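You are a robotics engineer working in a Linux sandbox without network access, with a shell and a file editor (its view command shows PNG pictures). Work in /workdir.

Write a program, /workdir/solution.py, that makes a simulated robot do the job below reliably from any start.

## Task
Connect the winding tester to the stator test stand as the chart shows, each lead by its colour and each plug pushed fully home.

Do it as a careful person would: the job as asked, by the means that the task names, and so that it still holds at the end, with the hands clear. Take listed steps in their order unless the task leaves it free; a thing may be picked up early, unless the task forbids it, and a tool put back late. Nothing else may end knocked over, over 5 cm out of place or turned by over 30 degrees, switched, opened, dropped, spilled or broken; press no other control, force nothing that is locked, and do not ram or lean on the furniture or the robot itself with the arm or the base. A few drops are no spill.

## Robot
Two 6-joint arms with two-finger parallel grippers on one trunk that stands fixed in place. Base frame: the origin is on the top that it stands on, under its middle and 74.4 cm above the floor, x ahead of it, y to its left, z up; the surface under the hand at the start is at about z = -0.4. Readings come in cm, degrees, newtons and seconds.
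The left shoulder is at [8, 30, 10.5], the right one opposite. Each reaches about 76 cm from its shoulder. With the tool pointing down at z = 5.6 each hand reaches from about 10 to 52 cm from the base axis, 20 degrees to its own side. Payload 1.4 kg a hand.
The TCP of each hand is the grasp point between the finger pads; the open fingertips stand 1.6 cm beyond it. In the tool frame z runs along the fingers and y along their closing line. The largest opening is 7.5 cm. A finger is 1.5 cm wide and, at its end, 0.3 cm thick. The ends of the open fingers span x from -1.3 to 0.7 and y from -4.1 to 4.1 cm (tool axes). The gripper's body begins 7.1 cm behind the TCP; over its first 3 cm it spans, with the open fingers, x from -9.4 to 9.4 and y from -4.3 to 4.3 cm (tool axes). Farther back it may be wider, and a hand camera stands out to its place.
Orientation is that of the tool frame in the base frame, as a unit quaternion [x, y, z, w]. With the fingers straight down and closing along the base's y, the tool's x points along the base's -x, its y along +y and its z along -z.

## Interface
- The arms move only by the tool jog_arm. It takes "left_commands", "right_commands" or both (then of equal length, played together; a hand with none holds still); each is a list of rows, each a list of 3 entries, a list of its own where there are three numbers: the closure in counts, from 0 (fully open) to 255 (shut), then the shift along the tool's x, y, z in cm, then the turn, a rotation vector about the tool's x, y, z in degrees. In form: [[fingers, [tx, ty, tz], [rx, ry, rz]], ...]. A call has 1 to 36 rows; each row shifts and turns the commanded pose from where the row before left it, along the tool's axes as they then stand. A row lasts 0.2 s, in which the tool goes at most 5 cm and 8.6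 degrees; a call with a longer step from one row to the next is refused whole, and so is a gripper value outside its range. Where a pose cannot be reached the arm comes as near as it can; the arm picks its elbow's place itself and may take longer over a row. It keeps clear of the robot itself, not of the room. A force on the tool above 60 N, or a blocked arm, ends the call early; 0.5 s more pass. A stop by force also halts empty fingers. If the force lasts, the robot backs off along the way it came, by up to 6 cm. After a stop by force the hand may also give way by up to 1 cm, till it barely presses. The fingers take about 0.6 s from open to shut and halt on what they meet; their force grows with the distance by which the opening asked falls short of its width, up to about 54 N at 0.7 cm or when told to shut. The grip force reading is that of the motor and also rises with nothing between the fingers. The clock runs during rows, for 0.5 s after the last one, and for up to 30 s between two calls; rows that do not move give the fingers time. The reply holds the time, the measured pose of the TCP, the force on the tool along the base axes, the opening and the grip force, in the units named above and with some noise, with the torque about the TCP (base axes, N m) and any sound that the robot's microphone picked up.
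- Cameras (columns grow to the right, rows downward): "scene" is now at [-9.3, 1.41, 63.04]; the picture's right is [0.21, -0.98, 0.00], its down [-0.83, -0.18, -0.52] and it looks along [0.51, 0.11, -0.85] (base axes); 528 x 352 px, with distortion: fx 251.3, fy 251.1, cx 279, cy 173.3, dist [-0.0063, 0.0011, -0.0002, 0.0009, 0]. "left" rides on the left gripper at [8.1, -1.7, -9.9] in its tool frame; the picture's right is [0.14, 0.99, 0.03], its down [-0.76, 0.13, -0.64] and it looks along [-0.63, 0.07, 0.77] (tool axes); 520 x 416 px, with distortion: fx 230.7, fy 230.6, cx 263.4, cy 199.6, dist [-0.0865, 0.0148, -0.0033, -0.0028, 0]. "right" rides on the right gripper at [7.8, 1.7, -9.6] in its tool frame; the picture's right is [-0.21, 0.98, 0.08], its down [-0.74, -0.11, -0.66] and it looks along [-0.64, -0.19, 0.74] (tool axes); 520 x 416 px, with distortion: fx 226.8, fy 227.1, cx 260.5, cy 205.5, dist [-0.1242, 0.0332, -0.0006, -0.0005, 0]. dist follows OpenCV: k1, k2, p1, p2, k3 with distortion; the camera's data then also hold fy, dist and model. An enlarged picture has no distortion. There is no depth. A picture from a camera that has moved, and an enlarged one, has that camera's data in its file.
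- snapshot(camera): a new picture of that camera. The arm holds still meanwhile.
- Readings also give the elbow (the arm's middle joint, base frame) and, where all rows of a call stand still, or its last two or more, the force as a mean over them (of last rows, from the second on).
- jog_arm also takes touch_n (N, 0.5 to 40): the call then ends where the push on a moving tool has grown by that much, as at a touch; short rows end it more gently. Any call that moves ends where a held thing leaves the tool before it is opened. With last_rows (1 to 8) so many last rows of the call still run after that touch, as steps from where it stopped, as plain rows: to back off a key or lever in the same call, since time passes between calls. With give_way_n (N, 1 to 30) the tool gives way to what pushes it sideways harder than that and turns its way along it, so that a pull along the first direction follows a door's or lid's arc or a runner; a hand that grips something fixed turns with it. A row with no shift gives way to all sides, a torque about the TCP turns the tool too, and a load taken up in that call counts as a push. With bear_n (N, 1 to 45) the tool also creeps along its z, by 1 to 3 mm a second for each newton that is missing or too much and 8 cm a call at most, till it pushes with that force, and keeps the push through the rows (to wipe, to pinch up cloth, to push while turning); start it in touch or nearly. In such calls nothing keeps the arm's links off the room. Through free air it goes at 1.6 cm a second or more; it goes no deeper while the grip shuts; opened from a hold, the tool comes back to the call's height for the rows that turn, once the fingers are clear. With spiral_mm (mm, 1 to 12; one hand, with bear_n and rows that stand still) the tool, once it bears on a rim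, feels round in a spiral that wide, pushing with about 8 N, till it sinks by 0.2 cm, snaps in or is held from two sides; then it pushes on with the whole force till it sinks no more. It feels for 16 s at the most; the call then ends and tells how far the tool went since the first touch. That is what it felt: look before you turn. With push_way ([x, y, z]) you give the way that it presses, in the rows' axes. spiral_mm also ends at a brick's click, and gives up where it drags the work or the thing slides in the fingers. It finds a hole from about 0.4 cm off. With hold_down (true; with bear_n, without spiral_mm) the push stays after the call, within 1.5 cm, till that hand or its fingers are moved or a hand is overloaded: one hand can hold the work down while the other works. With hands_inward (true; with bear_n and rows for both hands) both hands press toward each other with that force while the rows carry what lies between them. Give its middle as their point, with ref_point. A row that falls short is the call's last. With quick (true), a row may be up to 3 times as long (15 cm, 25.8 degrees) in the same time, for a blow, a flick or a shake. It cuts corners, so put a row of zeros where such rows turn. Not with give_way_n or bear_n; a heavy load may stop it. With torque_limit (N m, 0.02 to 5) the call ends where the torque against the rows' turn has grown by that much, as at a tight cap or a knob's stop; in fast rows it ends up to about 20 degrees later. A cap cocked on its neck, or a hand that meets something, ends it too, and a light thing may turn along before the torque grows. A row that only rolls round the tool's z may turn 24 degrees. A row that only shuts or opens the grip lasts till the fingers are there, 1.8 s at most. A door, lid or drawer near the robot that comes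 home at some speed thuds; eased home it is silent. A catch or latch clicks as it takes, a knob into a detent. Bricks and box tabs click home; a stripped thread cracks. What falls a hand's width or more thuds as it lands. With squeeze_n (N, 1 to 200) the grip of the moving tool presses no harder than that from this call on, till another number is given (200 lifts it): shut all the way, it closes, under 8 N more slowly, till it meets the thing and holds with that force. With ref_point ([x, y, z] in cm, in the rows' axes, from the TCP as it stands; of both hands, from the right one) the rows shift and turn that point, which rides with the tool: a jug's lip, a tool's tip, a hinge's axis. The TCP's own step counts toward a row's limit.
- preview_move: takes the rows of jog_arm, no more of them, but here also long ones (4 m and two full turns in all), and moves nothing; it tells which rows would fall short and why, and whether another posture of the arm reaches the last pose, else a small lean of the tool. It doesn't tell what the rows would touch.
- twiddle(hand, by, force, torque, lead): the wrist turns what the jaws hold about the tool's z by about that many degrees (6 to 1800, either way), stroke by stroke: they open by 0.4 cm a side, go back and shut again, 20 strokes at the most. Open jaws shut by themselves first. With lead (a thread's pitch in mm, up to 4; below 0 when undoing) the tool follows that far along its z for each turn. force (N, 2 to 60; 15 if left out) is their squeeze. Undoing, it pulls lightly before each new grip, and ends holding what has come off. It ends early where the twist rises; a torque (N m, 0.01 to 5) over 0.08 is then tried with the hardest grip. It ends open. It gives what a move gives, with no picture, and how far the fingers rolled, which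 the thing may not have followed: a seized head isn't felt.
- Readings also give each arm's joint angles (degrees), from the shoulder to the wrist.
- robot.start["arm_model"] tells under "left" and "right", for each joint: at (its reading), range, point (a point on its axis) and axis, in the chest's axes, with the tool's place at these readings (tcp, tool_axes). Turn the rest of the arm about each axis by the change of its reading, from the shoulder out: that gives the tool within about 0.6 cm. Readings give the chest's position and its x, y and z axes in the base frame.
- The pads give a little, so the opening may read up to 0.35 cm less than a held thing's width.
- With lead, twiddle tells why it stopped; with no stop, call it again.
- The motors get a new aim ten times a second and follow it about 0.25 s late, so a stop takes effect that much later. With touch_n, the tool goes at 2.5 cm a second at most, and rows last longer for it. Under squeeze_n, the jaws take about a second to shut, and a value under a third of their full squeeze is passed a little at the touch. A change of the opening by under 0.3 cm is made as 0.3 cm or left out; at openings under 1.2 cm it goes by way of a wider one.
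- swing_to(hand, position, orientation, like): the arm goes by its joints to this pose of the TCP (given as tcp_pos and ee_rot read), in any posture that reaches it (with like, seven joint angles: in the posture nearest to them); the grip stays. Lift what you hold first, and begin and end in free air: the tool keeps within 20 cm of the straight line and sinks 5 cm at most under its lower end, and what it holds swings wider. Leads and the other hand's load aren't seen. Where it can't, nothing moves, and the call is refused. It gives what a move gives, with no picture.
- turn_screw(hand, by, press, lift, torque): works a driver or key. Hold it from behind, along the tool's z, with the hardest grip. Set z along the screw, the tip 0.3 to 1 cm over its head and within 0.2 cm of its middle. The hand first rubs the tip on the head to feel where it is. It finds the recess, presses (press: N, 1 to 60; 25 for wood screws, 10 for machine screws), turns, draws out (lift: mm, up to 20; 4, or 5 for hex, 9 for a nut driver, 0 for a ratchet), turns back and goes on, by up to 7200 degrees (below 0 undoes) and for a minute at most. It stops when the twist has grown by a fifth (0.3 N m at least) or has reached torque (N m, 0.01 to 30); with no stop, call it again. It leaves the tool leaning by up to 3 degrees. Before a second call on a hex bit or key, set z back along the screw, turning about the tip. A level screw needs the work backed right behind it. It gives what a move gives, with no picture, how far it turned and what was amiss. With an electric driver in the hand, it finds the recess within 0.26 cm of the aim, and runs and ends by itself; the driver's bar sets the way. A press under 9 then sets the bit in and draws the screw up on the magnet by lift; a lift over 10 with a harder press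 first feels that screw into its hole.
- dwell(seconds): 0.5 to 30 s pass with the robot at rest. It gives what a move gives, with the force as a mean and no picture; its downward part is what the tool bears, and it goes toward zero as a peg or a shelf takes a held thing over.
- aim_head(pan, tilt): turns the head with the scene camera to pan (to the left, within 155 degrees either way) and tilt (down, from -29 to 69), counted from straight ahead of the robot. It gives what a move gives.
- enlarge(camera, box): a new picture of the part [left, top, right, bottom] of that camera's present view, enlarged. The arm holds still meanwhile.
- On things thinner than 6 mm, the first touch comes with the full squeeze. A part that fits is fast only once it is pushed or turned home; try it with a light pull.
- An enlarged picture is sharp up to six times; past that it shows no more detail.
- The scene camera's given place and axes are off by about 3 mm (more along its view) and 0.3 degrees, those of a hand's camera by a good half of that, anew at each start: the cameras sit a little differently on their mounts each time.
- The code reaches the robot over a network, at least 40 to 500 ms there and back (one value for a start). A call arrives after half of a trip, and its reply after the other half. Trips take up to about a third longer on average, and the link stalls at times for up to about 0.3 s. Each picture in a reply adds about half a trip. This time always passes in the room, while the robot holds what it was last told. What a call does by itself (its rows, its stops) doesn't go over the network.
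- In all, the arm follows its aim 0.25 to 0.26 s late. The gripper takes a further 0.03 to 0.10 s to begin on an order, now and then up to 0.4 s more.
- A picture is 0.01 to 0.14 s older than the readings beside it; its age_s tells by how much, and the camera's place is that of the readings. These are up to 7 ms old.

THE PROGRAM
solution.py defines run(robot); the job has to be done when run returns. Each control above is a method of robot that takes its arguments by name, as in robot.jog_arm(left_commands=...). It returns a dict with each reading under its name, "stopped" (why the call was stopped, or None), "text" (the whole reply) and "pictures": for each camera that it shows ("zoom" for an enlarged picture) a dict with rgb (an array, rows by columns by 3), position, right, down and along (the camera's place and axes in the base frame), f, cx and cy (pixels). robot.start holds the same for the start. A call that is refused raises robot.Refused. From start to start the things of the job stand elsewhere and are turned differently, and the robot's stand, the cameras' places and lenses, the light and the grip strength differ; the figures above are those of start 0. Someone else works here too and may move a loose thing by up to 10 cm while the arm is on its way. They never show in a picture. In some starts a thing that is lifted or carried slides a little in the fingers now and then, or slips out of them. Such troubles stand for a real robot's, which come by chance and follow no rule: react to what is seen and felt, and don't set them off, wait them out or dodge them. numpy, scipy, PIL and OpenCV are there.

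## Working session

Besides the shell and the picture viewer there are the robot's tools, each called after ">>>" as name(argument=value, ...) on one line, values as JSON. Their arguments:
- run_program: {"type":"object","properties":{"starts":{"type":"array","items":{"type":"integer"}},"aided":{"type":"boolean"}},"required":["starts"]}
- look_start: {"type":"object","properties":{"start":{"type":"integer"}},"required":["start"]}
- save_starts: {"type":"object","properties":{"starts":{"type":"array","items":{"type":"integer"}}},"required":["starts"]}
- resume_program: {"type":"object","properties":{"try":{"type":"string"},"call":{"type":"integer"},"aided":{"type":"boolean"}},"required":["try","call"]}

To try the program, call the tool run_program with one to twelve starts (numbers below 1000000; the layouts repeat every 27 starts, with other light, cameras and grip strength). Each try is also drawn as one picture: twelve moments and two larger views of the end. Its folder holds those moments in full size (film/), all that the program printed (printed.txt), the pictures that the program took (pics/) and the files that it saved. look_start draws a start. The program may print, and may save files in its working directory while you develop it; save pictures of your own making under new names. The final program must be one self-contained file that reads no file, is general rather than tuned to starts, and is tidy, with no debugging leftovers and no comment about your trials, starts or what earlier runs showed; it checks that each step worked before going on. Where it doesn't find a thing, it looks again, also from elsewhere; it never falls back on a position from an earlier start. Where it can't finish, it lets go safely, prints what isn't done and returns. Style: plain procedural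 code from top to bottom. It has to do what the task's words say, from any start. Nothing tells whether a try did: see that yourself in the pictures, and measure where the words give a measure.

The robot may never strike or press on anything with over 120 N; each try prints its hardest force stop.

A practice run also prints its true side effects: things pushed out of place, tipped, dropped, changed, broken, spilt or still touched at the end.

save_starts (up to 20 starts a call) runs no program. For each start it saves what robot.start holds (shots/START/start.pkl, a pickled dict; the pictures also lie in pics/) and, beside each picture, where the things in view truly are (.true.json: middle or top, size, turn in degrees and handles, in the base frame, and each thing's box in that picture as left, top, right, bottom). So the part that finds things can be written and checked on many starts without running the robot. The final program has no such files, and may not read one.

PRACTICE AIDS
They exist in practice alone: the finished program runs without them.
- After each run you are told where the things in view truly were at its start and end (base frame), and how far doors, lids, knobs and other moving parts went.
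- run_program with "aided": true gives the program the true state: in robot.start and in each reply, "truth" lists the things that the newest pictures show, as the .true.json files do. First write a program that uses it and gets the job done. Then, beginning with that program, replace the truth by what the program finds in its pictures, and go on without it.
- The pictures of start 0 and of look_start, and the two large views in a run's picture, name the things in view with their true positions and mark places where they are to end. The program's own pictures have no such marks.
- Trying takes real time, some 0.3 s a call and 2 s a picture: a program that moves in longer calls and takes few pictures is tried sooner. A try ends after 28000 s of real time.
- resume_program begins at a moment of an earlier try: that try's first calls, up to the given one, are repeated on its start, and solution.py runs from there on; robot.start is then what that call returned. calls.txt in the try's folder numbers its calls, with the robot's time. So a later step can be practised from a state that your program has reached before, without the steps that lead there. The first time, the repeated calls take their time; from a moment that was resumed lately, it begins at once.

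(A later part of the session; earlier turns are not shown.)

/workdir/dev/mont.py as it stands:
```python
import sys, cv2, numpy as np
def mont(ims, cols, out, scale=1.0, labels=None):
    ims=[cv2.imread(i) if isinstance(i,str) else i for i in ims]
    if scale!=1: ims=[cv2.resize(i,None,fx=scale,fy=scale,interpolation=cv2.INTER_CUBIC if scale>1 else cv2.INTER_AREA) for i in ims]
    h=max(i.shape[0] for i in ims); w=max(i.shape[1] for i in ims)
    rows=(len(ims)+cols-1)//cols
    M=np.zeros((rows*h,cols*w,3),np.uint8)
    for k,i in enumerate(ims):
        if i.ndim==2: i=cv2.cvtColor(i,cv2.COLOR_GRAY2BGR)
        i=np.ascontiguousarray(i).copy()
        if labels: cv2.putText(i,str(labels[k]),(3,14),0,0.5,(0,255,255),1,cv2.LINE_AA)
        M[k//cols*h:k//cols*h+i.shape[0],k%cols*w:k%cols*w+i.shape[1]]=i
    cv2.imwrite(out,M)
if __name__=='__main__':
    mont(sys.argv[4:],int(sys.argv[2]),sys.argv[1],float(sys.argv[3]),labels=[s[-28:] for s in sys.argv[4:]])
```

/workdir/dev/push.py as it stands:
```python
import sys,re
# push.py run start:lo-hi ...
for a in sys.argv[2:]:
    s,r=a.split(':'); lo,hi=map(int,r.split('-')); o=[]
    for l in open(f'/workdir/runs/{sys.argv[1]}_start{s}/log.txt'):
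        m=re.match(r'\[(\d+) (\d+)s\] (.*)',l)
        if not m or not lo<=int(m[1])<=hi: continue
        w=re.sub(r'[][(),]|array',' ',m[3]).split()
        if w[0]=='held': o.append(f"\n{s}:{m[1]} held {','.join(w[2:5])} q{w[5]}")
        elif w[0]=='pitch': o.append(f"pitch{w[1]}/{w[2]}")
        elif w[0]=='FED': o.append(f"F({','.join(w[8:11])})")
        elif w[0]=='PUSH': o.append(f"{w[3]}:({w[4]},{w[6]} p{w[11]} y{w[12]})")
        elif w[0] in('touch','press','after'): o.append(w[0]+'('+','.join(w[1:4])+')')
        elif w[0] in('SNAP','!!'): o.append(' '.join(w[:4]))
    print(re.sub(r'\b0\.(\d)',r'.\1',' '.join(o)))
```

```bash
cd /workdir && python3 dev/sum.py 023; python3 dev/push.py 023 6:0-2000 | cut -c1-900
```

```text
## 0 [10/10 t:0.0,-0.0,0 s:0.0,0.0,0] | 56 gre>t llfw s16 | 136 gre>s llfw SETB | 160 gre>s lldi <173:SNAG [ 0 3 -5 4 0 0.]> SETB | 188 gre>s lldi s18 | 256 blu>t lldi s6 | 311 blu>s rrfw s10 | 380 red>s lldi s6 | 436 red>t llfw s8 | 509 bla>t llfw s8 | 576 bla>s lrfw <581:meet the robot's body; short by 0.8 > <583:meet the robot's body; short by 0.4 > SETB | 596 bla>s lrfw <599:meet the robot's body; short by 1.0 > TFunseen@599 SETB | 611 bla>s lrfw <630:laid> | 644 bla>s rrdi s18 | 709 yel>t llfw s10 | 783 yel>s rrfw s6 END 860 1318s
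## 1 [1/10 s:0.0,0.0,0 t:-10.6,8.0,37] | 48 FREE green left <104:follow FAILED > | 148 gre>s llfw TF0.00@159 SETB | 172 gre>t lrfw <185:SNAG [-1 -4 -3 6 2 -2.]> SETB | 201 gre>t lrfw <213:SNAG [-1 -4 -3 6 1 -2.]> SETB | 229 blu>s rrdi s10 <284:no way blue 1> SETB(l2f1) <293:no way blue 1> SETB(l2f1) <302:no way blue 1> SETB(l2f1) | 312 red>s rrfw <321:slip -3.50> SETB END 337 424s
## 3 [7/10 t:0.0,0.0,0 s:-0.3,-0.3,1] | 48 FREE blue right | 125 blu>s rrfw TF1.61@133 SETB | 146 blu>s rrfw TF1.61@157 SETB | 170 blu>s rrfw <177:slip 3.40> <179:SNAG [-2 1 -0 1 5 -2.]> hold@24 <260: the arm was blocked; the commanded >  FALSE last@28(1.36) SETB(l4f1) | 282 gre>t rrdi s16 | 345 gre>s rrfw <355:slip 6.00> s8 | 414 red>s rrdi s8 | 463 red>t llfw s8 | 534 bla>t rrdi s6 | 587 bla>s rrfw s8 | 665 yel>t llfl <687:laid> | 706 yel>t llfw SETB | 741 yel>t llfw s6 | 802 yel>s rrfw hold@24 <891: the arm was blocked; the commanded >  FALSE last@28(0.47) SETB(l3f1) | 917 yel>s rrfw TFunseen@919 SETB | 934 yel>s rrfw TFunseen@936 SETB END 936 1294s
## 6 [8/10 t:2.8,-0.2,3 s:1.7,0.6,-5] | 56 blu>s rrfw s16 | 128 blu>t rrdi s24 | 199 red>s rrdi <255:slid 18 0.40> hold@18 <264:slid 20 0.40>  FALSE last@20(0.86) SETB(l4f1) | 282 red>s rrdi <326:slid 16 0.50> hold@16 s16 | 357 red>t llfw s22 | 437 gre>t rrdi s22 | 517 gre>s rrdi <559:slid 14 0.60> hold@14 s14 | 591 bla>t rrdi hold@24 <660:slid 18 2.30>  FALSE last@18(1.45) SETB(l4f1) | 676 AGAIN black tester <692:slid 6 0.30> hold@6 s12 | 719 bla>s rrdi <762:slid 12 0.30> hold@12 s14 | 796 yel>t llfw <799:meet the robot's body; short by 0.9 > TFunseen@799 SETB | 812 yel>t llfw <815:meet the robot's body; short by 1.5 > TFunseen@815 SETB | 828 yel>t llfw <831:meet the robot's body; short by 0.9 > TFunseen@831 SETB | 844 yel>t llfw <847:meet the robot's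 body; short by 1.0 > TFunseen@847 SETB | 860 yel>t llfw <863:meet the robot's body; short by 1.4 > TFunseen@863 SETB END 863 1292s
## 11 [9/10 t:0.0,0.0,0 s:0.0,0.0,-0] | 56 gre>t lldi s4 | 109 gre>s rrfw s4 | 189 red>t lldi s6 | 242 red>s rrfw SETB(l15f10) | 367 red>s rrfw <377:slip 4.00> TF0.00@394 SETB | 406 red>s rrfw SETB(l17f10) | 518 blu>t lldi s6 | 571 blu>s rrfl <591:laid> | 605 blu>s rrfw s4 | 671 bla>t lldi s6 | 722 bla>s rrfl <732:slip -3.10> <743:laid> | 757 bla>s rrfw s6 | 826 yel>t llfw s6 | 895 yel>s rrfl <917:laid> | 931 yel>s rrfw s4 | 1012 red>s rrfw TFunseen@1014 SETB | 1029 red>s rrfw TFunseen@1031 SETB | 1046 red>s rrfw TFunseen@1048 SETB | 1063 red>s rrfw TFunseen@1065 SETB END 1065 1475s

6:90 held -.09,-.03,-.02 q0.83 pitch0.60/7.21 F(.29,.01,.04) 4:(.45,.04 p-.2 y-.6) 6:(.95,.05 p-.7 y-.6) 8:(1.08,.04 p0.1 y-.5) 10:(1.1,.03 p0.1 y-.7) 12:(1.14,.02 p0.1 y-.7) 14:(1.18,.02 p-.1 y-.5) 16:(1.57,.03 p-.6 y-.6) SNAP blue stand 16 
6:148 held -.06,-.04,-.04 q0.86 pitch1.20/9.72 F(.15,-.02,.08) F(.29,0.,.06) 4:(.31,.06 p-.1 y0.2) 6:(.33,.06 p-.2 y0.2) 8:(.36,.05 p-.2 y0.1) 10:(.41,.05 p0.2 y0.3) 12:(.95,.03 p-.6 y-.3) 14:(1.01,.02 p0.2 y0.4) 16:(1.03,.01 p0.4 y0.5) 18:(1.06,-0. p0.5 y0.4) 20:(1.09,-.01 p0.5 y0.3) 22:(1.12,-.02 p0.6 y0.4) 24:(1.54,-.02 p-.1 y-0.) SNAP blue tester 24 
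6:221 held -1.14,-.03,.26 q0.78 pitch1.00/11.47 F(-.04,0.,-.06) F(-.05,-0.,-.06) F(-.05,-0.,-.07) 4:(-.05,-.07 p0.3 y0.4) 6:(-.05,-.07 p0.2 y0.3) 8:(-.05,-.09 p0.7 y0.1) 10:(-.06,-.35 p0.5 y0.2) 12:(-.03,-.97 p0.4 y0.1) 14:(.16,-1.91 p0.8 y0.2) 16:(.42,-2.48 p0.8 y-.1) 18:(.8,-2.32 p-1.1 y1.3) !! slid 18 .40 touch(.26,-.55,.31) press(-2.05,-1.47,-1.01) 18:(.83,-2.38 p-.6 y1.3) 20:(.86,-2.42 p-.3 y2.3) !! slid 20 .40 after(-1.83,-1.39,-.99) 
6:299 held .06,.04,.05 q0.71 pitch-.30/10.30 F(-.17,.07,.09) F(-.11,.08,.08) F(-.07,.08,.07) 4:(-.04,.07 p0.4 y0.2) 6:(.44,.08 p-.7 y-0.) 8:(.52,.08 p0.5 y0.2) 10:(.57,.07 p0.6 y0.2) 12:(.6,.07 p0.2 y0.3) 14:(.65,.05 p0.5 y0.3) 16:(.68,.04 p-.4 y1.1) !! slid 16 .50 touch(.29,-.5,.34) press(-1.98,-1.4,-.8) 10:(.7,.04 p0.3 y0.5) 12:(.72,.04 p0.1 y0.5) 14:(.84,.04 p0.3 y0.3) 16:(1.08,.05 p-0. y0.1) SNAP red stand 16 after(-1.98,-1.4,-.8) 
6:391 held .12,.08,-.05 q0.63 pitch0.70/9.10 F(-.13,-.01,-.02) F(.29,-.01,.05) 4:(.31,.04 p0.3 y-.9) 6:(.34,.03 p0.5 y-.8) 8:(.37,.02 p0.5 y-.8) 10:(.9,.01 p-.1 y-.3) 12:(.93,-0. p0.6 y-.8) 14:(.95,-.01 p0.4 y-.9) 16:(.97,-.03 p0.6 y-.9) 18:(1.01,-.05 p0.7 y-.9) 20:(1.07,-.07 p0.7 y-.8) 22:(1.49,-.07 p0.3 y-.6) SNAP red tester 22 
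6:458 held -.24,-.01,.04 q0.77 pitch0.50/7.84 F(-.27,.01,.01) F(-.27,.01,.01) F(-.28,.01,0.) F(.04,.04,.06) F(.18,.05,.06) F(.21,.05,.05) 4:(.23,.05 p0. y0.4) 6:(.27,.05 p0.1 y0.3) 8:(.79,.06 p-.5 y-.2) 10:(.81,.05 p0.5 y0.1) 12:(.84,.04 p0.6 y0.2) 14:(.86,.04 p0.5 y0.3) 16:(.9,.04 p0.6 y0.2) 18:(.93,.03 p0.7 y0.3) 20:(.96,.03 p0.6 y0.2) 22:(1.33,.03 p0.2 y-.1) SNAP green tester 22 
6:535 held .03,-.02,-0. q0.84 pitch0.10/5.43 F(.19,.03,.03) F(.31,.03,.02) 4:(.36,.02 p0.4 y0.3) 6:(.85,.02 p-.7 y-0.) 8:(.95,.02 p0.5 y0.2) 10:(.98,.01 p0.1 y0.3) 12:(1.02,0. p0.2 y0.3) 14:(1.15,.02 p-.7 y1.3) !! slid 14 .60 touch(-.07,-.28,.41) press(-.8,-.48,-.57) 8:(1.13,.02 p-.1 y0.4) 10:(1.15,.01 p0.1 y0.3) 12:(1.27,.01 p-.1 y0.2) 14:(1.41,.02 p-0. y0.1) SNAP green stand 14 after(-.79,-.48,-.59) 
6:616 held .13,-.06,-.02 q0.68 pitch2.20/2.41 F(-.01,-.08,.18) F(.36,-.04,.07) 4:(.37,.06 p0.4 y0.2) 6:(.4,.06 p0.1 y0.4) 8:(.44,.06 p0.3 y0.) 10:(.47,.05 p0.1 y0.2) 12:(1.01,0. p-.3 y-.3) 14:(1.06,-.02 p0.2 y0.4) 16:(1.08,-.09 p0.6 y0.4) 18:(1.12,-.09 p0.6 y0.3) 20:(1.16,-.09 p0.5 y0.3) 22:(1.19,-.1 p0.7 y0.3) 24:(1.37,-.1 p0.5 y0.2) touch(.31,-.34,.01) press(-2.6,-.19,-.81) 18:(1.45,.09 p-2.7 y-2.2) !! slid 18 2.30 after(-2.98,-.29,-.88) 4:(1.,-0. p0.6 y0.2) 6:(1.03,-.02 p0.2 y-.4) !! slid 6 .30 touch(.13,-.39,.02) press(-2.54,-.48,-.95) 10:(1.04,-.01 p-.1 y-.2) 12:(1.06,-.01 p-.6 y-.3) SNAP black tester 12 after(-2.99,-.49,-.91) 
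6:738 held .05,-.05,-.02 q0.73 pitch0.30/4.80 F(.24,0.,-.05) F(.6,-.01,-.06) 4:(.68,-.07 p-.3 y-.7) 6:(1.12,-.05 p-1.1 y-.8) 8:(1.22,-.06 p-.5 y-.8) 10:(1.28,-.06 p-.4 y-.7) 12:(1.32,-.05 p-.8 y-1.5) !! slid 12 .30 touch(.09,-.75,.37) press(-1.43,-1.62,-.75) 6:(1.34,-.05 p-.6 y-.9) 8:(1.36,-.06 p-.5 y-.8) 10:(1.38,-.06 p-.4 y-.9) 12:(1.47,-.05 p-.9 y-.5) 14:(1.73,-.04 p-.9 y-.5) SNAP black stand 14 after(-1.48,-1.65,-.77)
```

```bash
cd /workdir && python3 dev/push.py 023 3:0-2000 11:0-2000| cut -c1-700
```

```text
!! slip 3.40 !! SNAG -2. 1. 
3:204 held 1.11,-.26,-.03 q0.66 pitch3.70/4.10 F(.23,.05,-.02) F(.7,.08,-.11) 4:(.9,-.86 p-2.9 y0.2) 6:(.8,-1.93 p4.8 y0.4) 8:(1.04,-2.27 p-4. y0.5) 10:(1.13,-2.42 p0.4 y0.4) 12:(1.13,-2.49 p0.5 y0.4) 14:(1.15,-2.58 p0.6 y0.5) 16:(1.16,-2.66 p0.5 y0.5) 18:(1.18,-2.75 p0.4 y0.6) 20:(1.24,-2.83 p0.2 y0.4) 22:(1.27,-2.91 p0.5 y0.6) 24:(1.29,-2.95 p0.3 y0.6) touch(.23,-.35,.36) press(-.5,-.66,-.55) 18:(1.29,-2.98 p0.4 y0.4) 20:(1.31,-2.99 p0.4 y0.5) 22:(1.32,-3.01 p0.6 y0.5) 24:(1.34,-3.02 p0.6 y0.6) 26:(1.35,-3.03 p0.6 y0.6) 28:(1.36,-3.04 p0.6 y0.7) after(-.1,-.54,.36) 
3:304 held -.07,-.12,.01 q0.65 pitch-.40/8.95 F(.17,.04,.05) F(.35,.03,.04) 4:(.86,.05 p-.5 y-.1) 6:(.93,.04 p0.4 y0.5) 8:(.96,.03 p0.3 y0.5) 10:(.99,.02 p0.1 y0.5) 12:(1.03,.01 p0.2 y0.4) 14:(1.08,0. p0.3 y0.5) 16:(1.49,0. p-.3 y0.) SNAP green tester 16 !! slip 6.00 
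3:383 held .21,-.17,-.04 q0.72 pitch1.40/4.32 F(.32,-.05,.06) 4:(1.08,.07 p-.8 y-.1) 6:(1.24,.05 p0.4 y0.2) 8:(1.69,.06 p-.6 y0.) SNAP green stand 8 
3:432 held -.02,-.14,.01 q0.77 pitch0.40/15.12 F(.28,.04,.09) 4:(1.05,.1 p-.7 y-.2) 6:(1.41,.08 p0.3 y0.1) 8:(1.63,.07 p0.3 y0.4) SNAP red stand 8 
3:496 held -.08,.12,-.02 q0.83 pitch0.60/10.83 F(.18,.03,.06) F(.99,.01,.06) 4:(1.11,.04 p0.1 y-1.) 6:(1.16,.01 p0.3 y-1.1) 8:(1.57,.02 p-.4 y-.5) SNAP red tester 8 
3:556 held -.07,.15,.04 q0.47 pitch-.50/.34 F(.18,.26,.07) F(1.02,.29,.06) 4:(1.12,.03 p0.6 y0.4) 6:(1.54,.02 p-.2 y-.1) SNAP black tester 6 
3:624 held .52,-.13,-.09 q0.63 pitch-.90/12.23 F(-.04,.02,.03) F(.54,.02,.06) 4:(.99,.06 p-0. y-1.) 6:(1.18,.05 p0. y-.8) 8:(1.57,.06 p-.2 y-.7) SNAP black stand 8 !! laid 
3:772 held .18,.12,-.07 q0.73 pitch0.20/6.11 F(.26,-.01,.06) 4:(1.03,.05 p-.5 y-.3) 6:(1.52,.05 p-.2 y-.3) SNAP yellow tester 6 
3:836 held .38,-.2,-.03 q0.54 pitch1.00/11.43 F(-.06,-.11,.03) F(-.06,-.1,.03) F(-.06,-.1,.02) 4:(-.06,.01 p0.4 y-.2) 6:(-.06,0. p0.2 y-.1) 8:(-.06,-.01 p0.3 y-.1) 10:(-.06,-.02 p0.4 y0.) 12:(-.05,-.03 p0.7 y0.) 14:(-.08,-.09 p-.2 y-0.) 16:(-.08,-.11 p0.5 y-0.) 18:(-.07,-.14 p0.1 y0.1) 20:(-.07,-.19 p0.3 y0.1) 22:(-.05,-.51 p0.1 y0.1) 24:(-0.,-1.43 p1. y0.2) touch(.65,-.43,.26) press(-.85,-1.3,-.75) 18:(.3,-1.33 p-.8 y0.2) 20:(.32,-1.54 p0.5 y0.2) 22:(.35,-1.62 p0.4 y0.3) 24:(.39,-1.74 p0.4 y0.2) 26:(.42,-1.85 p0.3 y0.4) 28:(.47,-2.01 p0.5 y0.5) after(-.69,-1.38,.2)

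11:76 held -.31,-.13,.12 q0.69 pitch-.50/4.13 F(.03,-.06,.04) F(.75,-.06,.06) 4:(1.22,.06 p-.3 y-.4) SNAP green tester 4 
11:146 held .28,-.07,-.13 q0.76 pitch-1.40/2.76 F(-.29,.43,.12) F(.09,.03,.12) F(.99,.02,.1) 4:(1.35,.1 p0.1 y0.4) SNAP green stand 4 
11:209 held -.14,-.09,-.01 q0.80 pitch-.00/6.27 F(.24,-0.,.02) F(.9,-0.,.05) 4:(1.14,.03 p0.2 y-.6) 6:(1.48,.03 p-.2 y-.5) SNAP red tester 6 
11:280 held -.05,-.15,.01 q0.56 pitch-.10/.45 F(-.03,.11,-.19) F(-.05,.11,-.72) F(-.04,.19,-.46) F(-.04,.11,-.23) F(-.05,.12,-.71) F(-.05,.1,-.22) F(-.06,.06,-.37) F(-.06,.06,-.3) F(-.05,.14,-.24) F(-.06,.17,-.67) F(-.07,-.05,-.26) F(-.05,.01,.09) F(-.07,.01,-.42) F(-.08,-.02,-.39) F(-.06,-.01,-.98) !! slip 4.00 
11:436 held -.07,-.09,.03 q0.62 pitch0.60/.34 F(-.05,-.03,-.3) F(-.06,-.02,-.34) F(-.05,.03,-.36) F(-.03,-.02,-.16) F(-.05,.13,-.43) F(-.04,0.,-.19) F(-.05,.05,-1.15) F(-.03,.18,-.29) F(-.04,-.02,-.23) F(-.05,.05,-1.01) F(-.09,.11,-.03) F(-.1,.11,-.59) 
11:539 held -.23,-.1,-0. q0.76 pitch0.90/7.00 F(.22,-.02,.05) F(.93,-.02,.07) 4:(1.19,.06 p0.1 y-.6) 6:(1.44,.05 p0. y-.5) SNAP blue tester 6 !! laid 
11:641 held .17,-.06,-.1 q0.68 pitch-4.60/4.39 F(.31,.03,.05) 4:(1.41,.06 p-1.6 y0.5) SNAP blue stand 4 
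11:693 held -.02,-.09,.03 q0.56 pitch1.50/13.46 F(.34,0.,.04) 4:(1.14,.04 p-.6 y-.3) 6:(1.69,.04 p-.5 y-.4) SNAP black tester 6 !! slip -3.10 !! laid 
11:798 held .1,-.08,.05 q0.54 pitch0.70/5.93 F(.35,.02,.05) 4:(1.27,.09 p-1.2 y-1.1) 6:(1.53,.06 p-.2 y-.7) SNAP black stand 6 
11:865 held -.1,-.11,-.01 q0.76 pitch1.20/3.66 F(.12,-.02,.09) F(.76,-.01,.09) 4:(.91,.07 p0.2 y-.7) 6:(1.32,.08 p-.3 y-.4) SNAP yellow tester 6 !! laid 
11:969 held .06,-.04,-.05 q0.72 pitch0.20/8.52 F(-.35,0.,0.) F(-.35,0.,-0.) F(-.35,0.,-0.) F(.32,.05,.09) 4:(1.25,.1 p-1.3 y0.2) SNAP yellow stand 4
```

```bash
cd /workdir && cat dev/fits.py dev/pics.py dev/lg.sh; python3 dev/fits.py 4 380 '023_start11:242-283' '023_start11:430-438'
```

```text
exec(open('/workdir/dev/pre.py').read())
# fits.py cols size run:lo-hi ... [expr]
cols,size=int(sys.argv[1]),int(sys.argv[2]); ims=[];labs=[]
def refit(k):
    if not os.environ.get('REFIT'): return k
    p,q=fit_plug({'scale':k['scale']},k['view'],k['colour'],k['guess'],k['doubt'],k['search'])
    if unit(p[0]-k['view']['pose'][0])@p[1][:,0]>.945: fit_pitch({'scale':k['scale']},k['view'],p,4)
    return dict(KEPT[-1],call=k['call'],q=f"{q:.2f} {chain(invert(k['guess']),p)[0]}")
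ex=[a for a in sys.argv[3:] if "k[" in a]
for a in sys.argv[3:]:
    if a in ex: continue
    r,rng=a.split(':')
    for d in sorted(glob.glob('runs/'+r)):
        KK=load_run(d)
        for part in rng.split(','):
            lo,hi=map(int,(part.split('-')*2)[:2] if '-' not in part else part.split('-'))
            for k in KK:
                if k['kind']=='fit' and lo<=k['call']<=hi and all(eval(e) for e in ex):
                    with_image(d,k['view']); k=refit(k); ims.append(draw_fit(k,size,2.2,.7)); labs.append(f"{d.split('start')[1]}:{k['call']} {k.get('q','')}")
mont(ims,cols,'view/m1.png',1,labs)
import sys,glob,os
sys.path.insert(0,'/workdir/dev')
from mont import mont
import cv2,numpy as np
# pics.py run cols scale call call ... (r suffix: turn by 180)
d=sys.argv[1]
calls=[int(l.split()[0]) for l in open(d+'/calls.txt') if 'snap' in l or 'enl' in l]
F=sorted([f for f in glob.glob(d+'/pics/*.png') if not os.path.basename(f).startswith('000_')],key=lambda f:int(os.path.basename(f).split('_')[0]))
ims=[];labs=[]
for a in sys.argv[4:]:
    r=a.endswith('r'); a=a.rstrip('r'); lo,hi=(map(int,a.split('-')) if '-' in a else (int(a),int(a)))
    for c in calls:
        if lo<=c<=hi and calls.index(c)<len(F):
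            im=cv2.imread(F[calls.index(c)]); im=(255*(im/255)**.75).astype(np.uint8); ims.append(im[::-1,::-1] if r else im); labs.append(c)
mont(ims,int(sys.argv[2]),'/workdir/view/m2.png',float(sys.argv[3]),labs)
#!/bin/bash
# lg.sh run from to [extra exclusion]
awk -F'[[ ]' -v a=$2 -v b=$3 '{if ($0 ~ /^\[[0-9]+ /) c=$2+0} c>=a && c<=b' runs/$1/log.txt | grep -vE "so far|drive|settle|travel|arm fit|sighting|follow t|follow s${4:+|$4}" | sed -E 's/  +/ /g; s/np.float64//g; s/array//g' | cut -c1-170
```

View /workdir/view/m1.png

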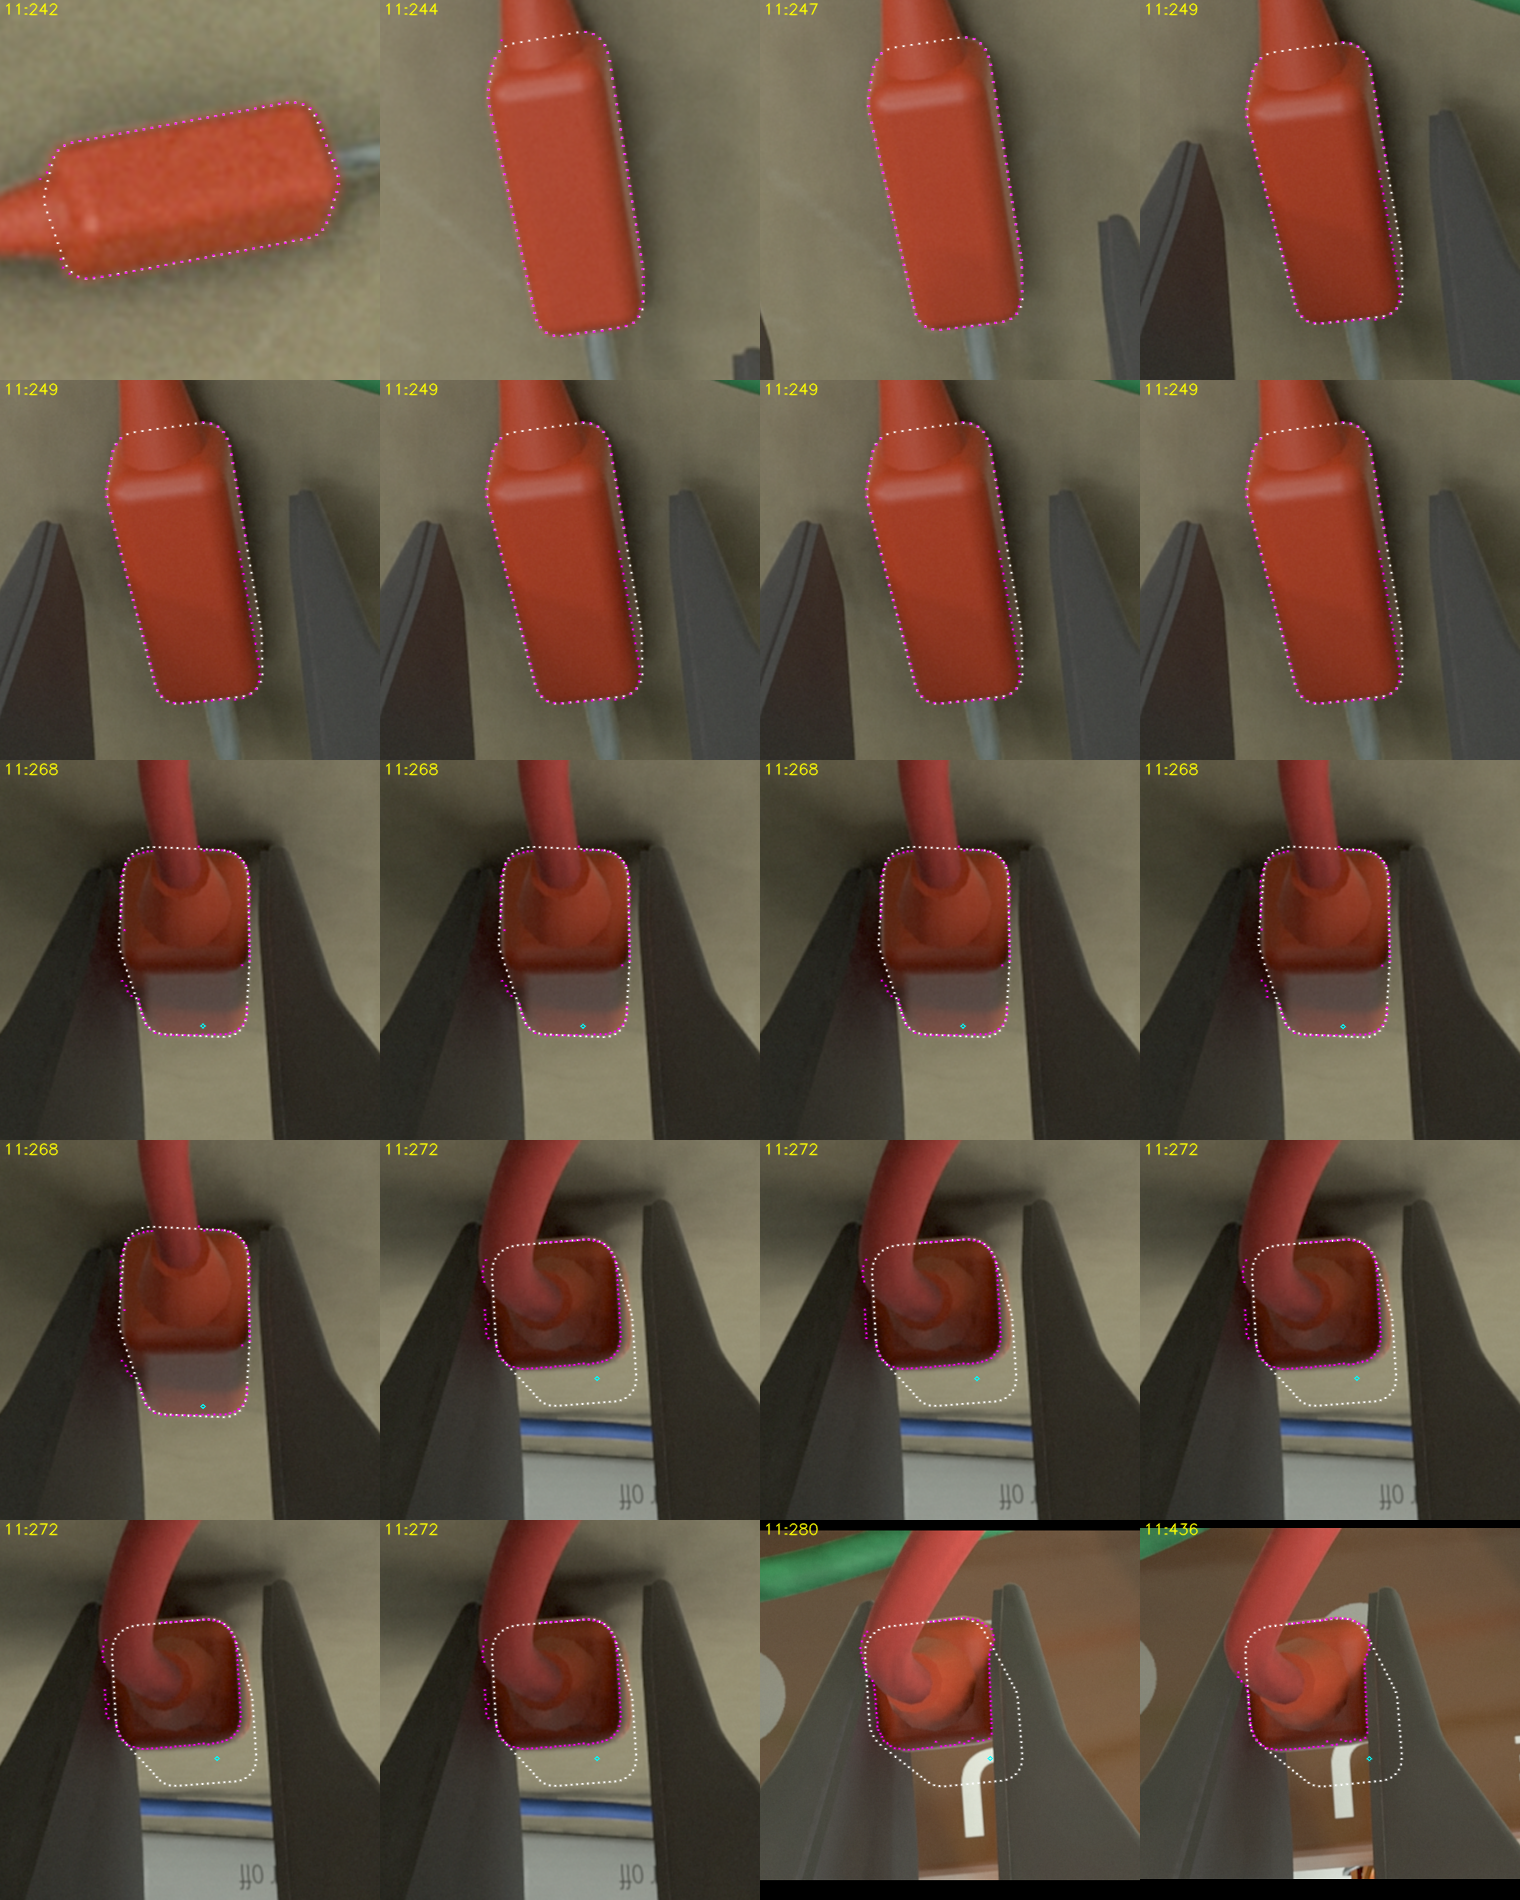

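```bash
cd /workdir && cat dev/maps.py; dev/lg.sh 023_start11 242 281 "seat|line" | cut -c1-150; python3 dev/maps.py 2 0.75 023_start11:240,365
```

```text
import sys,glob,cv2,numpy as np
sys.path.insert(0,'/workdir/dev')
from mont import mont
# maps.py cols scale run:call[,call|lo-hi] ...
ims=[];labs=[]
for a in sys.argv[3:]:
    r,cs=a.split(':')
    for d in sorted(glob.glob('/workdir/runs/'+r)):
        F=sorted(glob.glob(d+'/map_*.jpg')); N=np.array([int(f[-8:-4]) for f in F])
        for c in cs.split(','):
            I=[int(np.abs(N-int(c)).argmin())] if '-' not in c else np.nonzero((N>=int(c.split('-')[0]))&(N<=int(c.split('-')[1])))[0]
            for i in I: ims.append(cv2.imread(F[i])); labs.append(f"{d.split('start')[1]}:{N[i]}")
mont(ims,int(sys.argv[1]),'/workdir/view/m3.png',float(sys.argv[2]),labs)
[242 334s] candidate red [ 27.61 -15.2 0.11] -78.93 1.25 0.89
[242 334s] hold right 1.23 apart 3.42 clear 2.73 [ 8. 29. 72. 51. 47. -23.]
[242 334s] hold left 1.05 apart 3.36 clear 1.08 [31. 52. 48. 27. 41. 2.]
[242 334s] hands red stand {'left': (0.46162574751230434), 'right': (0.5995771229017216)}
[242 334s] ready? [-1.69 -7.75] 1.44
[242 334s] grip [((1.6647116835849203), 'right', ([[0., 0., 0., 0.]]))]
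[242 334s] == PLUG red stand right right fwd
[244 344s] sight red 2.00 0 0 off [-0.27 -0.09 0.19] [-1.4 -0.52 1.02] 0.90
[247 348s] sight red 0.80 0 0 off [-0.07 0. 0.02] [-1.38 -0.38 -0.16] 0.90
[249 350s] sight red 0.50 0 0 off [-0.04 0.04 -0.05] [-1.65 -0.08 -0.04] 0.73
[249 350s] sight red 0.50 30 0 off [-0.04 0.04 -0.05] [-1.64 -0.11 -0.02] 0.73
[249 350s] sight red 0.50 -30 0 off [-0.04 0.04 -0.05] [-1.64 -0.1 -0.03] 0.73
[249 350s] sight red 0.50 0 15 off [-0.04 0.04 -0.05] [-1.65 -0.08 -0.04] 0.73
[249 350s] sight red 0.50 0 -15 off [-0.04 0.04 -0.05] [-1.65 -0.09 -0.04] 0.73
[249 350s] rel [ 0.11 -0.01 0.1 ] [1.2, -1.7, 2.5]
[252 355s] spot [30. 0. 0.27] 60.00 1.12 0.98
[268 376s] sight red 0.80 0 0 off [-0.76 -0.21 -0.29] [ 6.09 9.69 -8.21] 0.63
[268 376s] sight red 0.80 30 0 off [-0.75 -0.22 -0.29] [ 6.1 9.64 -8.2 ] 0.63
[268 376s] sight red 0.80 -30 0 off [-0.75 -0.22 -0.29] [ 6.15 9.63 -8.2 ] 0.64
[268 376s] sight red 0.80 0 15 off [-0.74 -0.22 -0.3 ] [ 6.28 9.53 -8.2 ] 0.63
[268 376s] sight red 0.80 0 -15 off [-0.74 -0.22 -0.3 ] [ 6.15 9.58 -8.19] 0.64
[272 383s] sight red 0.50 0 0 off [ 0.1 -0.09 0.29] [ 0.7 0.29 -2.89] 0.71
[272 383s] sight red 0.50 30 0 off [ 0.1 -0.09 0.29] [ 0.7 0.25 -2.92] 0.71
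[272 383s] sight red 0.50 -30 0 off [ 0.1 -0.09 0.29] [ 0.75 0.34 -2.93] 0.71
[272 383s] sight red 0.50 0 15 off [ 0.1 -0.09 0.29] [ 0.7 0.28 -2.88] 0.71
[272 383s] sight red 0.50 0 -15 off [ 0.1 -0.09 0.29] [ 0.72 0.27 -2.89] 0.71
[272 383s] rel [-0.25 0.16 -0.43] [2.7, 2.1, 2.2]
[280 392s] held red [-0.05 -0.15 0.01] 0.56
[280 392s] pitch -0.10 0.45 0.30
```

View /workdir/view/m3.png

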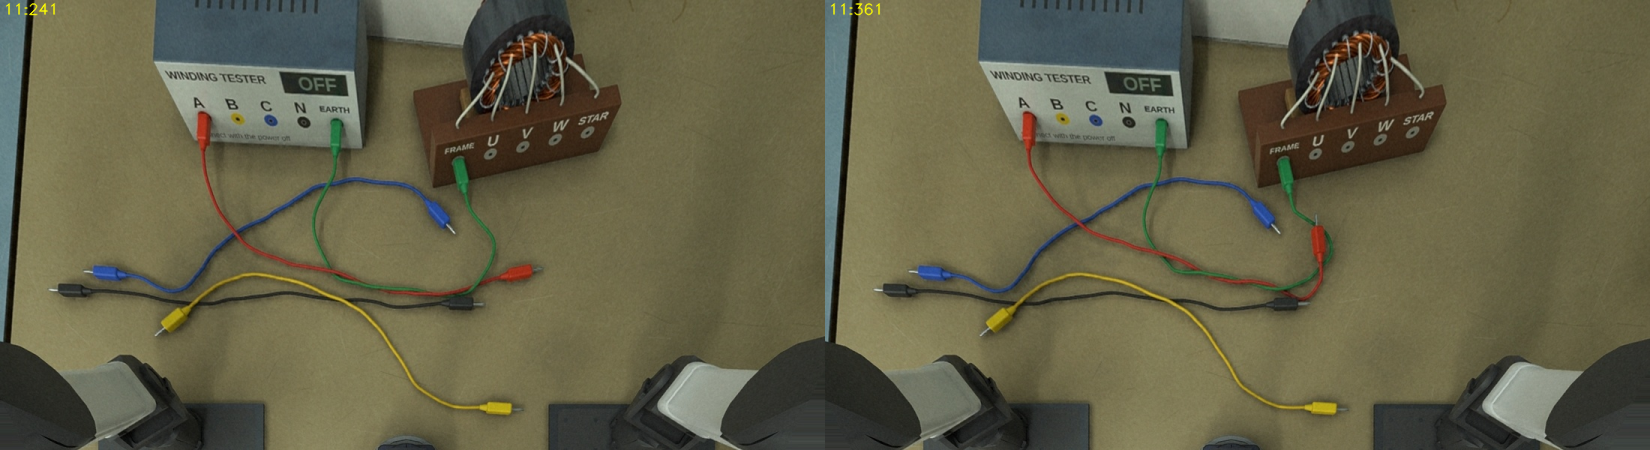

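```bash
cd /workdir && grep -E "touch|press|after" runs/023_start6/log.txt | cut -c1-170; awk -F'[[ ]' '{if ($0 ~ /^\[[0-9]+ /) c=$2+0} c>=650 && c<=664' runs/023_start6/log.txt | sed -E 's/  +/ /g' | cut -c1-200; awk -F'[[ ]' '{if ($0 ~ /^\[[0-9]+ /) c=$2+0} c>=684 && c<=703' runs/023_start6/log.txt | sed -E 's/  +/ /g' | cut -c1-200
```

```text
[258 356s] touch [ 0.26 -0.55  0.31] [ 49.05 -23.07  14.3 ] [ 1.63 10.57  7.36 27.08 -0.26  1.18]
[259 361s] press [-2.05 -1.47 -1.01] [3.0, -3.4, 16.2]
[265 374s] after [-1.83 -1.39 -0.99]
[329 470s] touch [ 0.29 -0.5   0.34] [ 49.69 -23.11  14.3 ] [ 1.58 10.63  7.36 27.2  -0.23  1.18]
[330 475s] press [-1.98 -1.4  -0.8 ] [0.3, -2.0, 13.5]
[341 497s] after [-1.98 -1.4  -0.8 ]
[562 827s] touch [-0.07 -0.28  0.41] [ 50.18 -23.13  14.23] [ 1.54 10.6   7.24 26.5   1.12  3.95]
[563 832s] press [-0.8  -0.48 -0.57] [-2.9, 3.8, 13.6]
[574 854s] after [-0.79 -0.48 -0.59]
[656 986s] touch [ 0.31 -0.34  0.01] [53.73  4.43 11.33] [ 0.76  8.13  5.52 12.6  13.48  1.12]
[657 989s] press [-2.6  -0.19 -0.81] [-3.0, -0.5, 21.0]
[661 998s] after [-2.98 -0.29 -0.88]
[695 1056s] touch [ 0.13 -0.39  0.02] [55.56  4.56 11.33] [ 0.8   8.36  5.46 12.74 13.3   1.11]
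[696 1060s] press [-2.54 -0.48 -0.95] [0.0, -0.3, 21.4]
[703 1075s] after [-2.99 -0.49 -0.91]
[765 1164s] touch [ 0.09 -0.75  0.37] [ 50.   -23.63  14.43] [ 1.51 10.87  7.74 30.37 -2.96  0.7 ]
[766 1169s] press [-1.43 -1.62 -0.75] [-2.9, 3.3, 12.4]
[779 1194s] after [-1.48 -1.65 -0.77]
[650 971s] drive r 15 q [ 44. 27. 95. 31. 115. 37.] lead [ -5.06 4.6 -0.16 -13.31 8.29 -0.3 ] tcp [42.26, -1.94, 3.53] F [-24.1, -1.5, 14.6] w 1.26
[651 971s] PUSH black tester 22 [ 1.19 -0.02 -0.1 ] [ 0.02 0.01 -0.03] [-0.3 0.7 0.3]
[652 975s] drive r 15 q [ 43. 27. 95. 30. 115. 37.] lead [ -5.33 4.49 -0.62 -14.68 9.44 -0.34] tcp [42.49, -1.96, 3.52] F [-24.9, -0.7, 14.2] w 1.26
[653 975s] PUSH black tester 24 [ 1.37 -0.02 -0.1 ] [ 0.06 -0.02 -0.15] [-0.1 0.5 0.2]
[654 978s] drive r 6 q [ 44. 27. 95. 31. 115. 36.] lead [-0.34 0.82 -0.19 -0.43 0.47 0.21] tcp [42.1, -1.81, 3.55] F [-2.1, -2.6, 0.4] w 1.26
[654 978s] hold left 1.19 apart 3.90 clear 1.43 [ 15. 48. 53. 55. 29. -61.]
[654 978s] travel left 0.00 0 25.37 [53.73 4.43 14.33]
[655 983s] drive l 20 q [ 15. 49. 42. 64. 29. -61.] lead [ 0.39 0.67 0.09 -1.71 -0.82 -0.23] tcp [53.56, 4.25, 15.06] F [-9.6, 0.2, -3.5] w 0.00
[656 986s] drive l 10 q [ 15. 48. 53. 52. 27. -61.] lead [ 0.26 -0.88 2.48 -0.66 1.45 0.43] tcp [53.95, 3.89, 11.88] F [9.6, -1.0, 3.6] w 0.00
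[656 986s] touch [ 0.31 -0.34 0.01] [53.73 4.43 11.33] [ 0.76 8.13 5.52 12.6 13.48 1.12]
[657 989s] drive l 15 q [ 15. 48. 54. 60. 25. -61.] lead [ 0.59 7.95 5.17 4.74 14.88 0.5 ] tcp [51.11, 4.02, 11.09] F [-3.0, -0.5, 21.0] w 0.00
[657 989s] press [-2.6 -0.19 -0.81] [-3.0, -0.5, 21.0]
[659 996s] drive r 25 q [ 42. 28. 95. 26. 116. 35.] lead [-2.73 1.68 -1.39 -8.5 6.67 0.91] tcp [44.37, -1.98, 3.53] F [-15.0, -3.8, 1.8] w 1.26
[660 996s] PUSH black tester 18 [ 1.45 -0.08 0.09] [ 2.25 -0.23 1.15] [ 0.6 -2.7 -2.2]
[660 996s] !! slid 18 2.30
[661 998s] drive r 4 q [ 42. 28. 95. 26. 116. 35.] lead [-0.22 0.65 -0.15 -0.29 0.32 0.3 ] tcp [44.11, -1.9, 3.47] F [-1.6, -2.3, -0.7] w 1.26
[661 998s] after [-2.98 -0.29 -0.88]
[662 1000s] drive l 8 q [ 15. 48. 53. 62. 23. -60.] lead [ 0.28 0.33 0.95 -0.96 1.1 0.28] tcp [50.65, 3.83, 11.88] F [-6.2, -0.6, -0.5] w 0.00
[663 1002s] drive l 5 q [ 15. 49. 43. 70. 23. -60.] lead [ 0.23 1.25 -0.48 0.02 -0.22 0.02] tcp [50.54, 3.93, 15.35] F [-9.9, 1.5, -3.0] w 0.00
[663 1002s] travel left 0.00 0 17.09 [26. 42. 25.]
[664 1006s] drive l 20 q [-32. -24. 98. 72. 86. -1.] lead [-0.12 -0.52 1.14 0. 0.69 0.81] tcp [26.22, 41.17, 25.0] F [0.7, -0.4, 3.7] w 0.00
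[664 1006s] PLUGGED black tester False
[684 1034s] drive r 5 q [ 43. 27. 96. 26. 115. 33.] lead [-0.16 -0.62 1.27 -1.31 -0.1 -0.1 ] tcp [43.5, -1.79, 3.75] F [1.8, 1.6, -0.3] w 2.56
[684 1034s] settle right [-0.08 -0.28 0.66 -0.47 -0.09 -0.28] -> [-0.2 -0.17 0.61 -0.32 -0.09 -0.37] lead [-0.16 -0.62 1.27 -1.31 -0.1 -0.1 ]
[685 1036s] drive r 5 q [ 43. 27. 97. 26. 115. 33.] lead [-0.47 -0.79 1.67 -1.54 -0.1 0.1 ] tcp [43.57, -1.96, 3.68] F [2.6, 4.8, 1.2] w 2.56
[685 1036s] settle right [-0.2 -0.17 0.61 -0.32 -0.09 -0.37] -> [ 0. -0.2 0.52 -0.29 -0.09 -0.28] lead [-0.47 -0.79 1.67 -1.54 -0.1 0.1 ]
[686 1037s] drive r 4 q [ 43. 27. 97. 25. 115. 33.] lead [-0.49 -0.72 1.42 -1.31 -0.31 0.01] tcp [43.57, -2.01, 3.65] F [3.9, 5.3, 2.1] w 1.26
[689 1042s] drive r 15 q [ 43. 27. 96. 27. 115. 33.] lead [-1.33 1.9 0.44 -2.45 0.14 -0.28] tcp [43.63, -2.02, 3.61] F [-8.0, -2.2, 4.9] w 1.26
[690 1042s] PUSH black tester 4 [ 1. -0.01 -0. ] [0.05 0. 0.01] [-0.6 0.6 0.2]
[691 1047s] drive r 14 q [ 42. 27. 96. 26. 115. 33.] lead [-1.56 2.3 0.52 -2.63 0.46 -0.13] tcp [43.96, -2.04, 3.57] F [-7.3, -1.2, 6.1] w 1.26
[692 1047s] PUSH black tester 6 [ 1.03 -0.01 -0.02] [ 0.31 -0.04 0.43] [-0.4 0.2 -0.4]
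[692 1047s] !! slid 6 0.30
[693 1048s] drive r 2 q [ 42. 27. 96. 26. 115. 33.] lead [-0.18 0.47 0.42 -0.54 0. -0. ] tcp [43.86, -1.93, 3.64] F [-0.9, -1.2, 1.2] w 1.26
[693 1048s] hold left 1.13 apart 4.27 clear 1.47 [ 14. 53. 43. 58. 29. -60.]
[693 1048s] travel left 0.00 0 19.19 [55.56 4.56 14.33]
[694 1054s] drive l 20 q [ 15. 56. 30. 68. 29. -60.] lead [-0.06 2.41 -2.14 0.55 -1.03 -0.77] tcp [55.3, 4.0, 15.66] F [-10.4, 0.9, -2.2] w 0.00
[695 1056s] drive l 11 q [ 14. 53. 44. 56. 27. -61.] lead [-0.12 -0.8 2.51 -0.98 0.99 0.03] tcp [55.6, 3.97, 11.9] F [3.9, -0.9, 1.7] w 0.00
[695 1056s] touch [ 0.13 -0.39 0.02] [55.56 4.56 11.33] [ 0.8 8.36 5.46 12.74 13.3 1.11]
[696 1060s] drive l 16 q [ 15. 53. 45. 62. 25. -59.] lead [ 0.56 8.31 4.27 6.71 14.99 -0. ] tcp [52.99, 3.87, 10.96] F [0.0, -0.3, 21.4] w 0.00
[696 1060s] press [-2.54 -0.48 -0.95] [0.0, -0.3, 21.4]
[698 1065s] drive r 19 q [ 42. 28. 96. 25. 115. 32.] lead [-2.22 1.87 -0.6 -6.63 2.54 -0.22] tcp [44.34, -2.06, 3.58] F [-12.4, -3.9, 3.6] w 1.26
[699 1065s] PUSH black tester 10 [ 1.04 -0.01 -0.01] [ 0.48 -0.14 -0.04] [-0.5 -0.1 -0.2]
[700 1070s] SAYS heard: snap
[700 1070s] drive r 15 q [ 42. 28. 95. 24. 115. 31.] lead [-2.74 2.16 -1.05 -7.47 3.19 0.07] tcp [44.83, -2.09, 3.55] F [-12.7, -2.0, 5.0] w 1.26
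[701 1070s] PUSH black tester 12 [ 1.06 -0.01 -0.01] [ 0.47 -0.02 0.34] [-0.4 -0.6 -0.3]
[701 1070s] SNAP black tester 12
[702 1074s] drive r 15 q [ 41. 28. 94. 26. 113. 31.] lead [-2.25 2.36 0.1 -6.67 2.38 -0.33] tcp [44.81, -2.11, 3.6] F [-12.9, -3.0, 6.0] w 1.26
[703 1075s] drive r 3 q [ 41. 28. 94. 26. 113. 31.] lead [-0.21 0.51 0.35 -0.59 -0.01 0.1 ] tcp [44.66, -2.02, 3.66] F [-0.6, 0.4, 0.9] w 1.26
[703 1075s] after [-2.99 -0.49 -0.91]
```

```bash
cd /workdir && ls runs/023_start1 | head -30; ls shots | tr '\n' ' '; cat dev/lay.py | head -30; python3 dev/maps.py 2 0.8 023_start1:40,104 023_start3:40,100
```

```text
calls.txt
cell_138.pkl
cell_161.pkl
cell_190.pkl
cell_218.pkl
cell_274.pkl
cell_284.pkl
cell_293.pkl
cell_302.pkl
cell_337.pkl
film
film.png
kept.pkl
log.txt
map_0046.jpg
map_0110.jpg
map_0146.jpg
map_0170.jpg
map_0199.jpg
map_0227.jpg
map_0283.jpg
map_0292.jpg
map_0301.jpg
map_0310.jpg
pics
printed.txt
solution.py
0 1 10 11 12 13 14 15 17 18 19 2 20 21 22 23 24 25 26 27 28 29 3 30 31 32 33 34 35 36 37 4 43 5 54 6 7 8 9 def true_things(s):
    out={}
    for c in ('scene','left','right'):
        for t in json.load(open(f'/workdir/shots/{s}/pics/000_{c}.true.json'))['things']:
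            out[(t['name'],tuple(t['centre']))]=t
    return list(out.values())
def true_cell(s):
    st=pickle.load(open(f'/workdir/shots/{s}/start.pkl','rb')); T=true_things(s)
    cell={'reply':st,'devices':{},'snaps':0,'lenses':{c:as_view(p) for c,p in st['pictures'].items()}}
    for h in HANDS: cell[h]=new_arm(st,h)
    cell['table']=min(t['foot_top_z'][0] for t in T if t['name'].endswith('plug'))
    for t in T:
        k={'winding tester':'tester','stator test stand':'stand'}.get(t['name'])
        if k:
            sc=max(t['size'][:2])/24; yaw=t['yaw']+90; c=np.array(t['centre'])-turn([0,0,yaw])[:,0]*6.5*sc
            cell['scale']=sc; cell['devices'][k]=dict(kind=k,scale=sc,plugged={},pose=panel_pose(cell,c[0],c[1],yaw,sc),hand='left' if k=='tester' else 'right',sockets=dict(zip(COLOURS,range(5) if k=='tester' else (1,2,3,4,0))),tilt=t.get('tilt'))
    return cell,T
LAYOUTS=list(range(16))+[43]+list(range(17,27))
```

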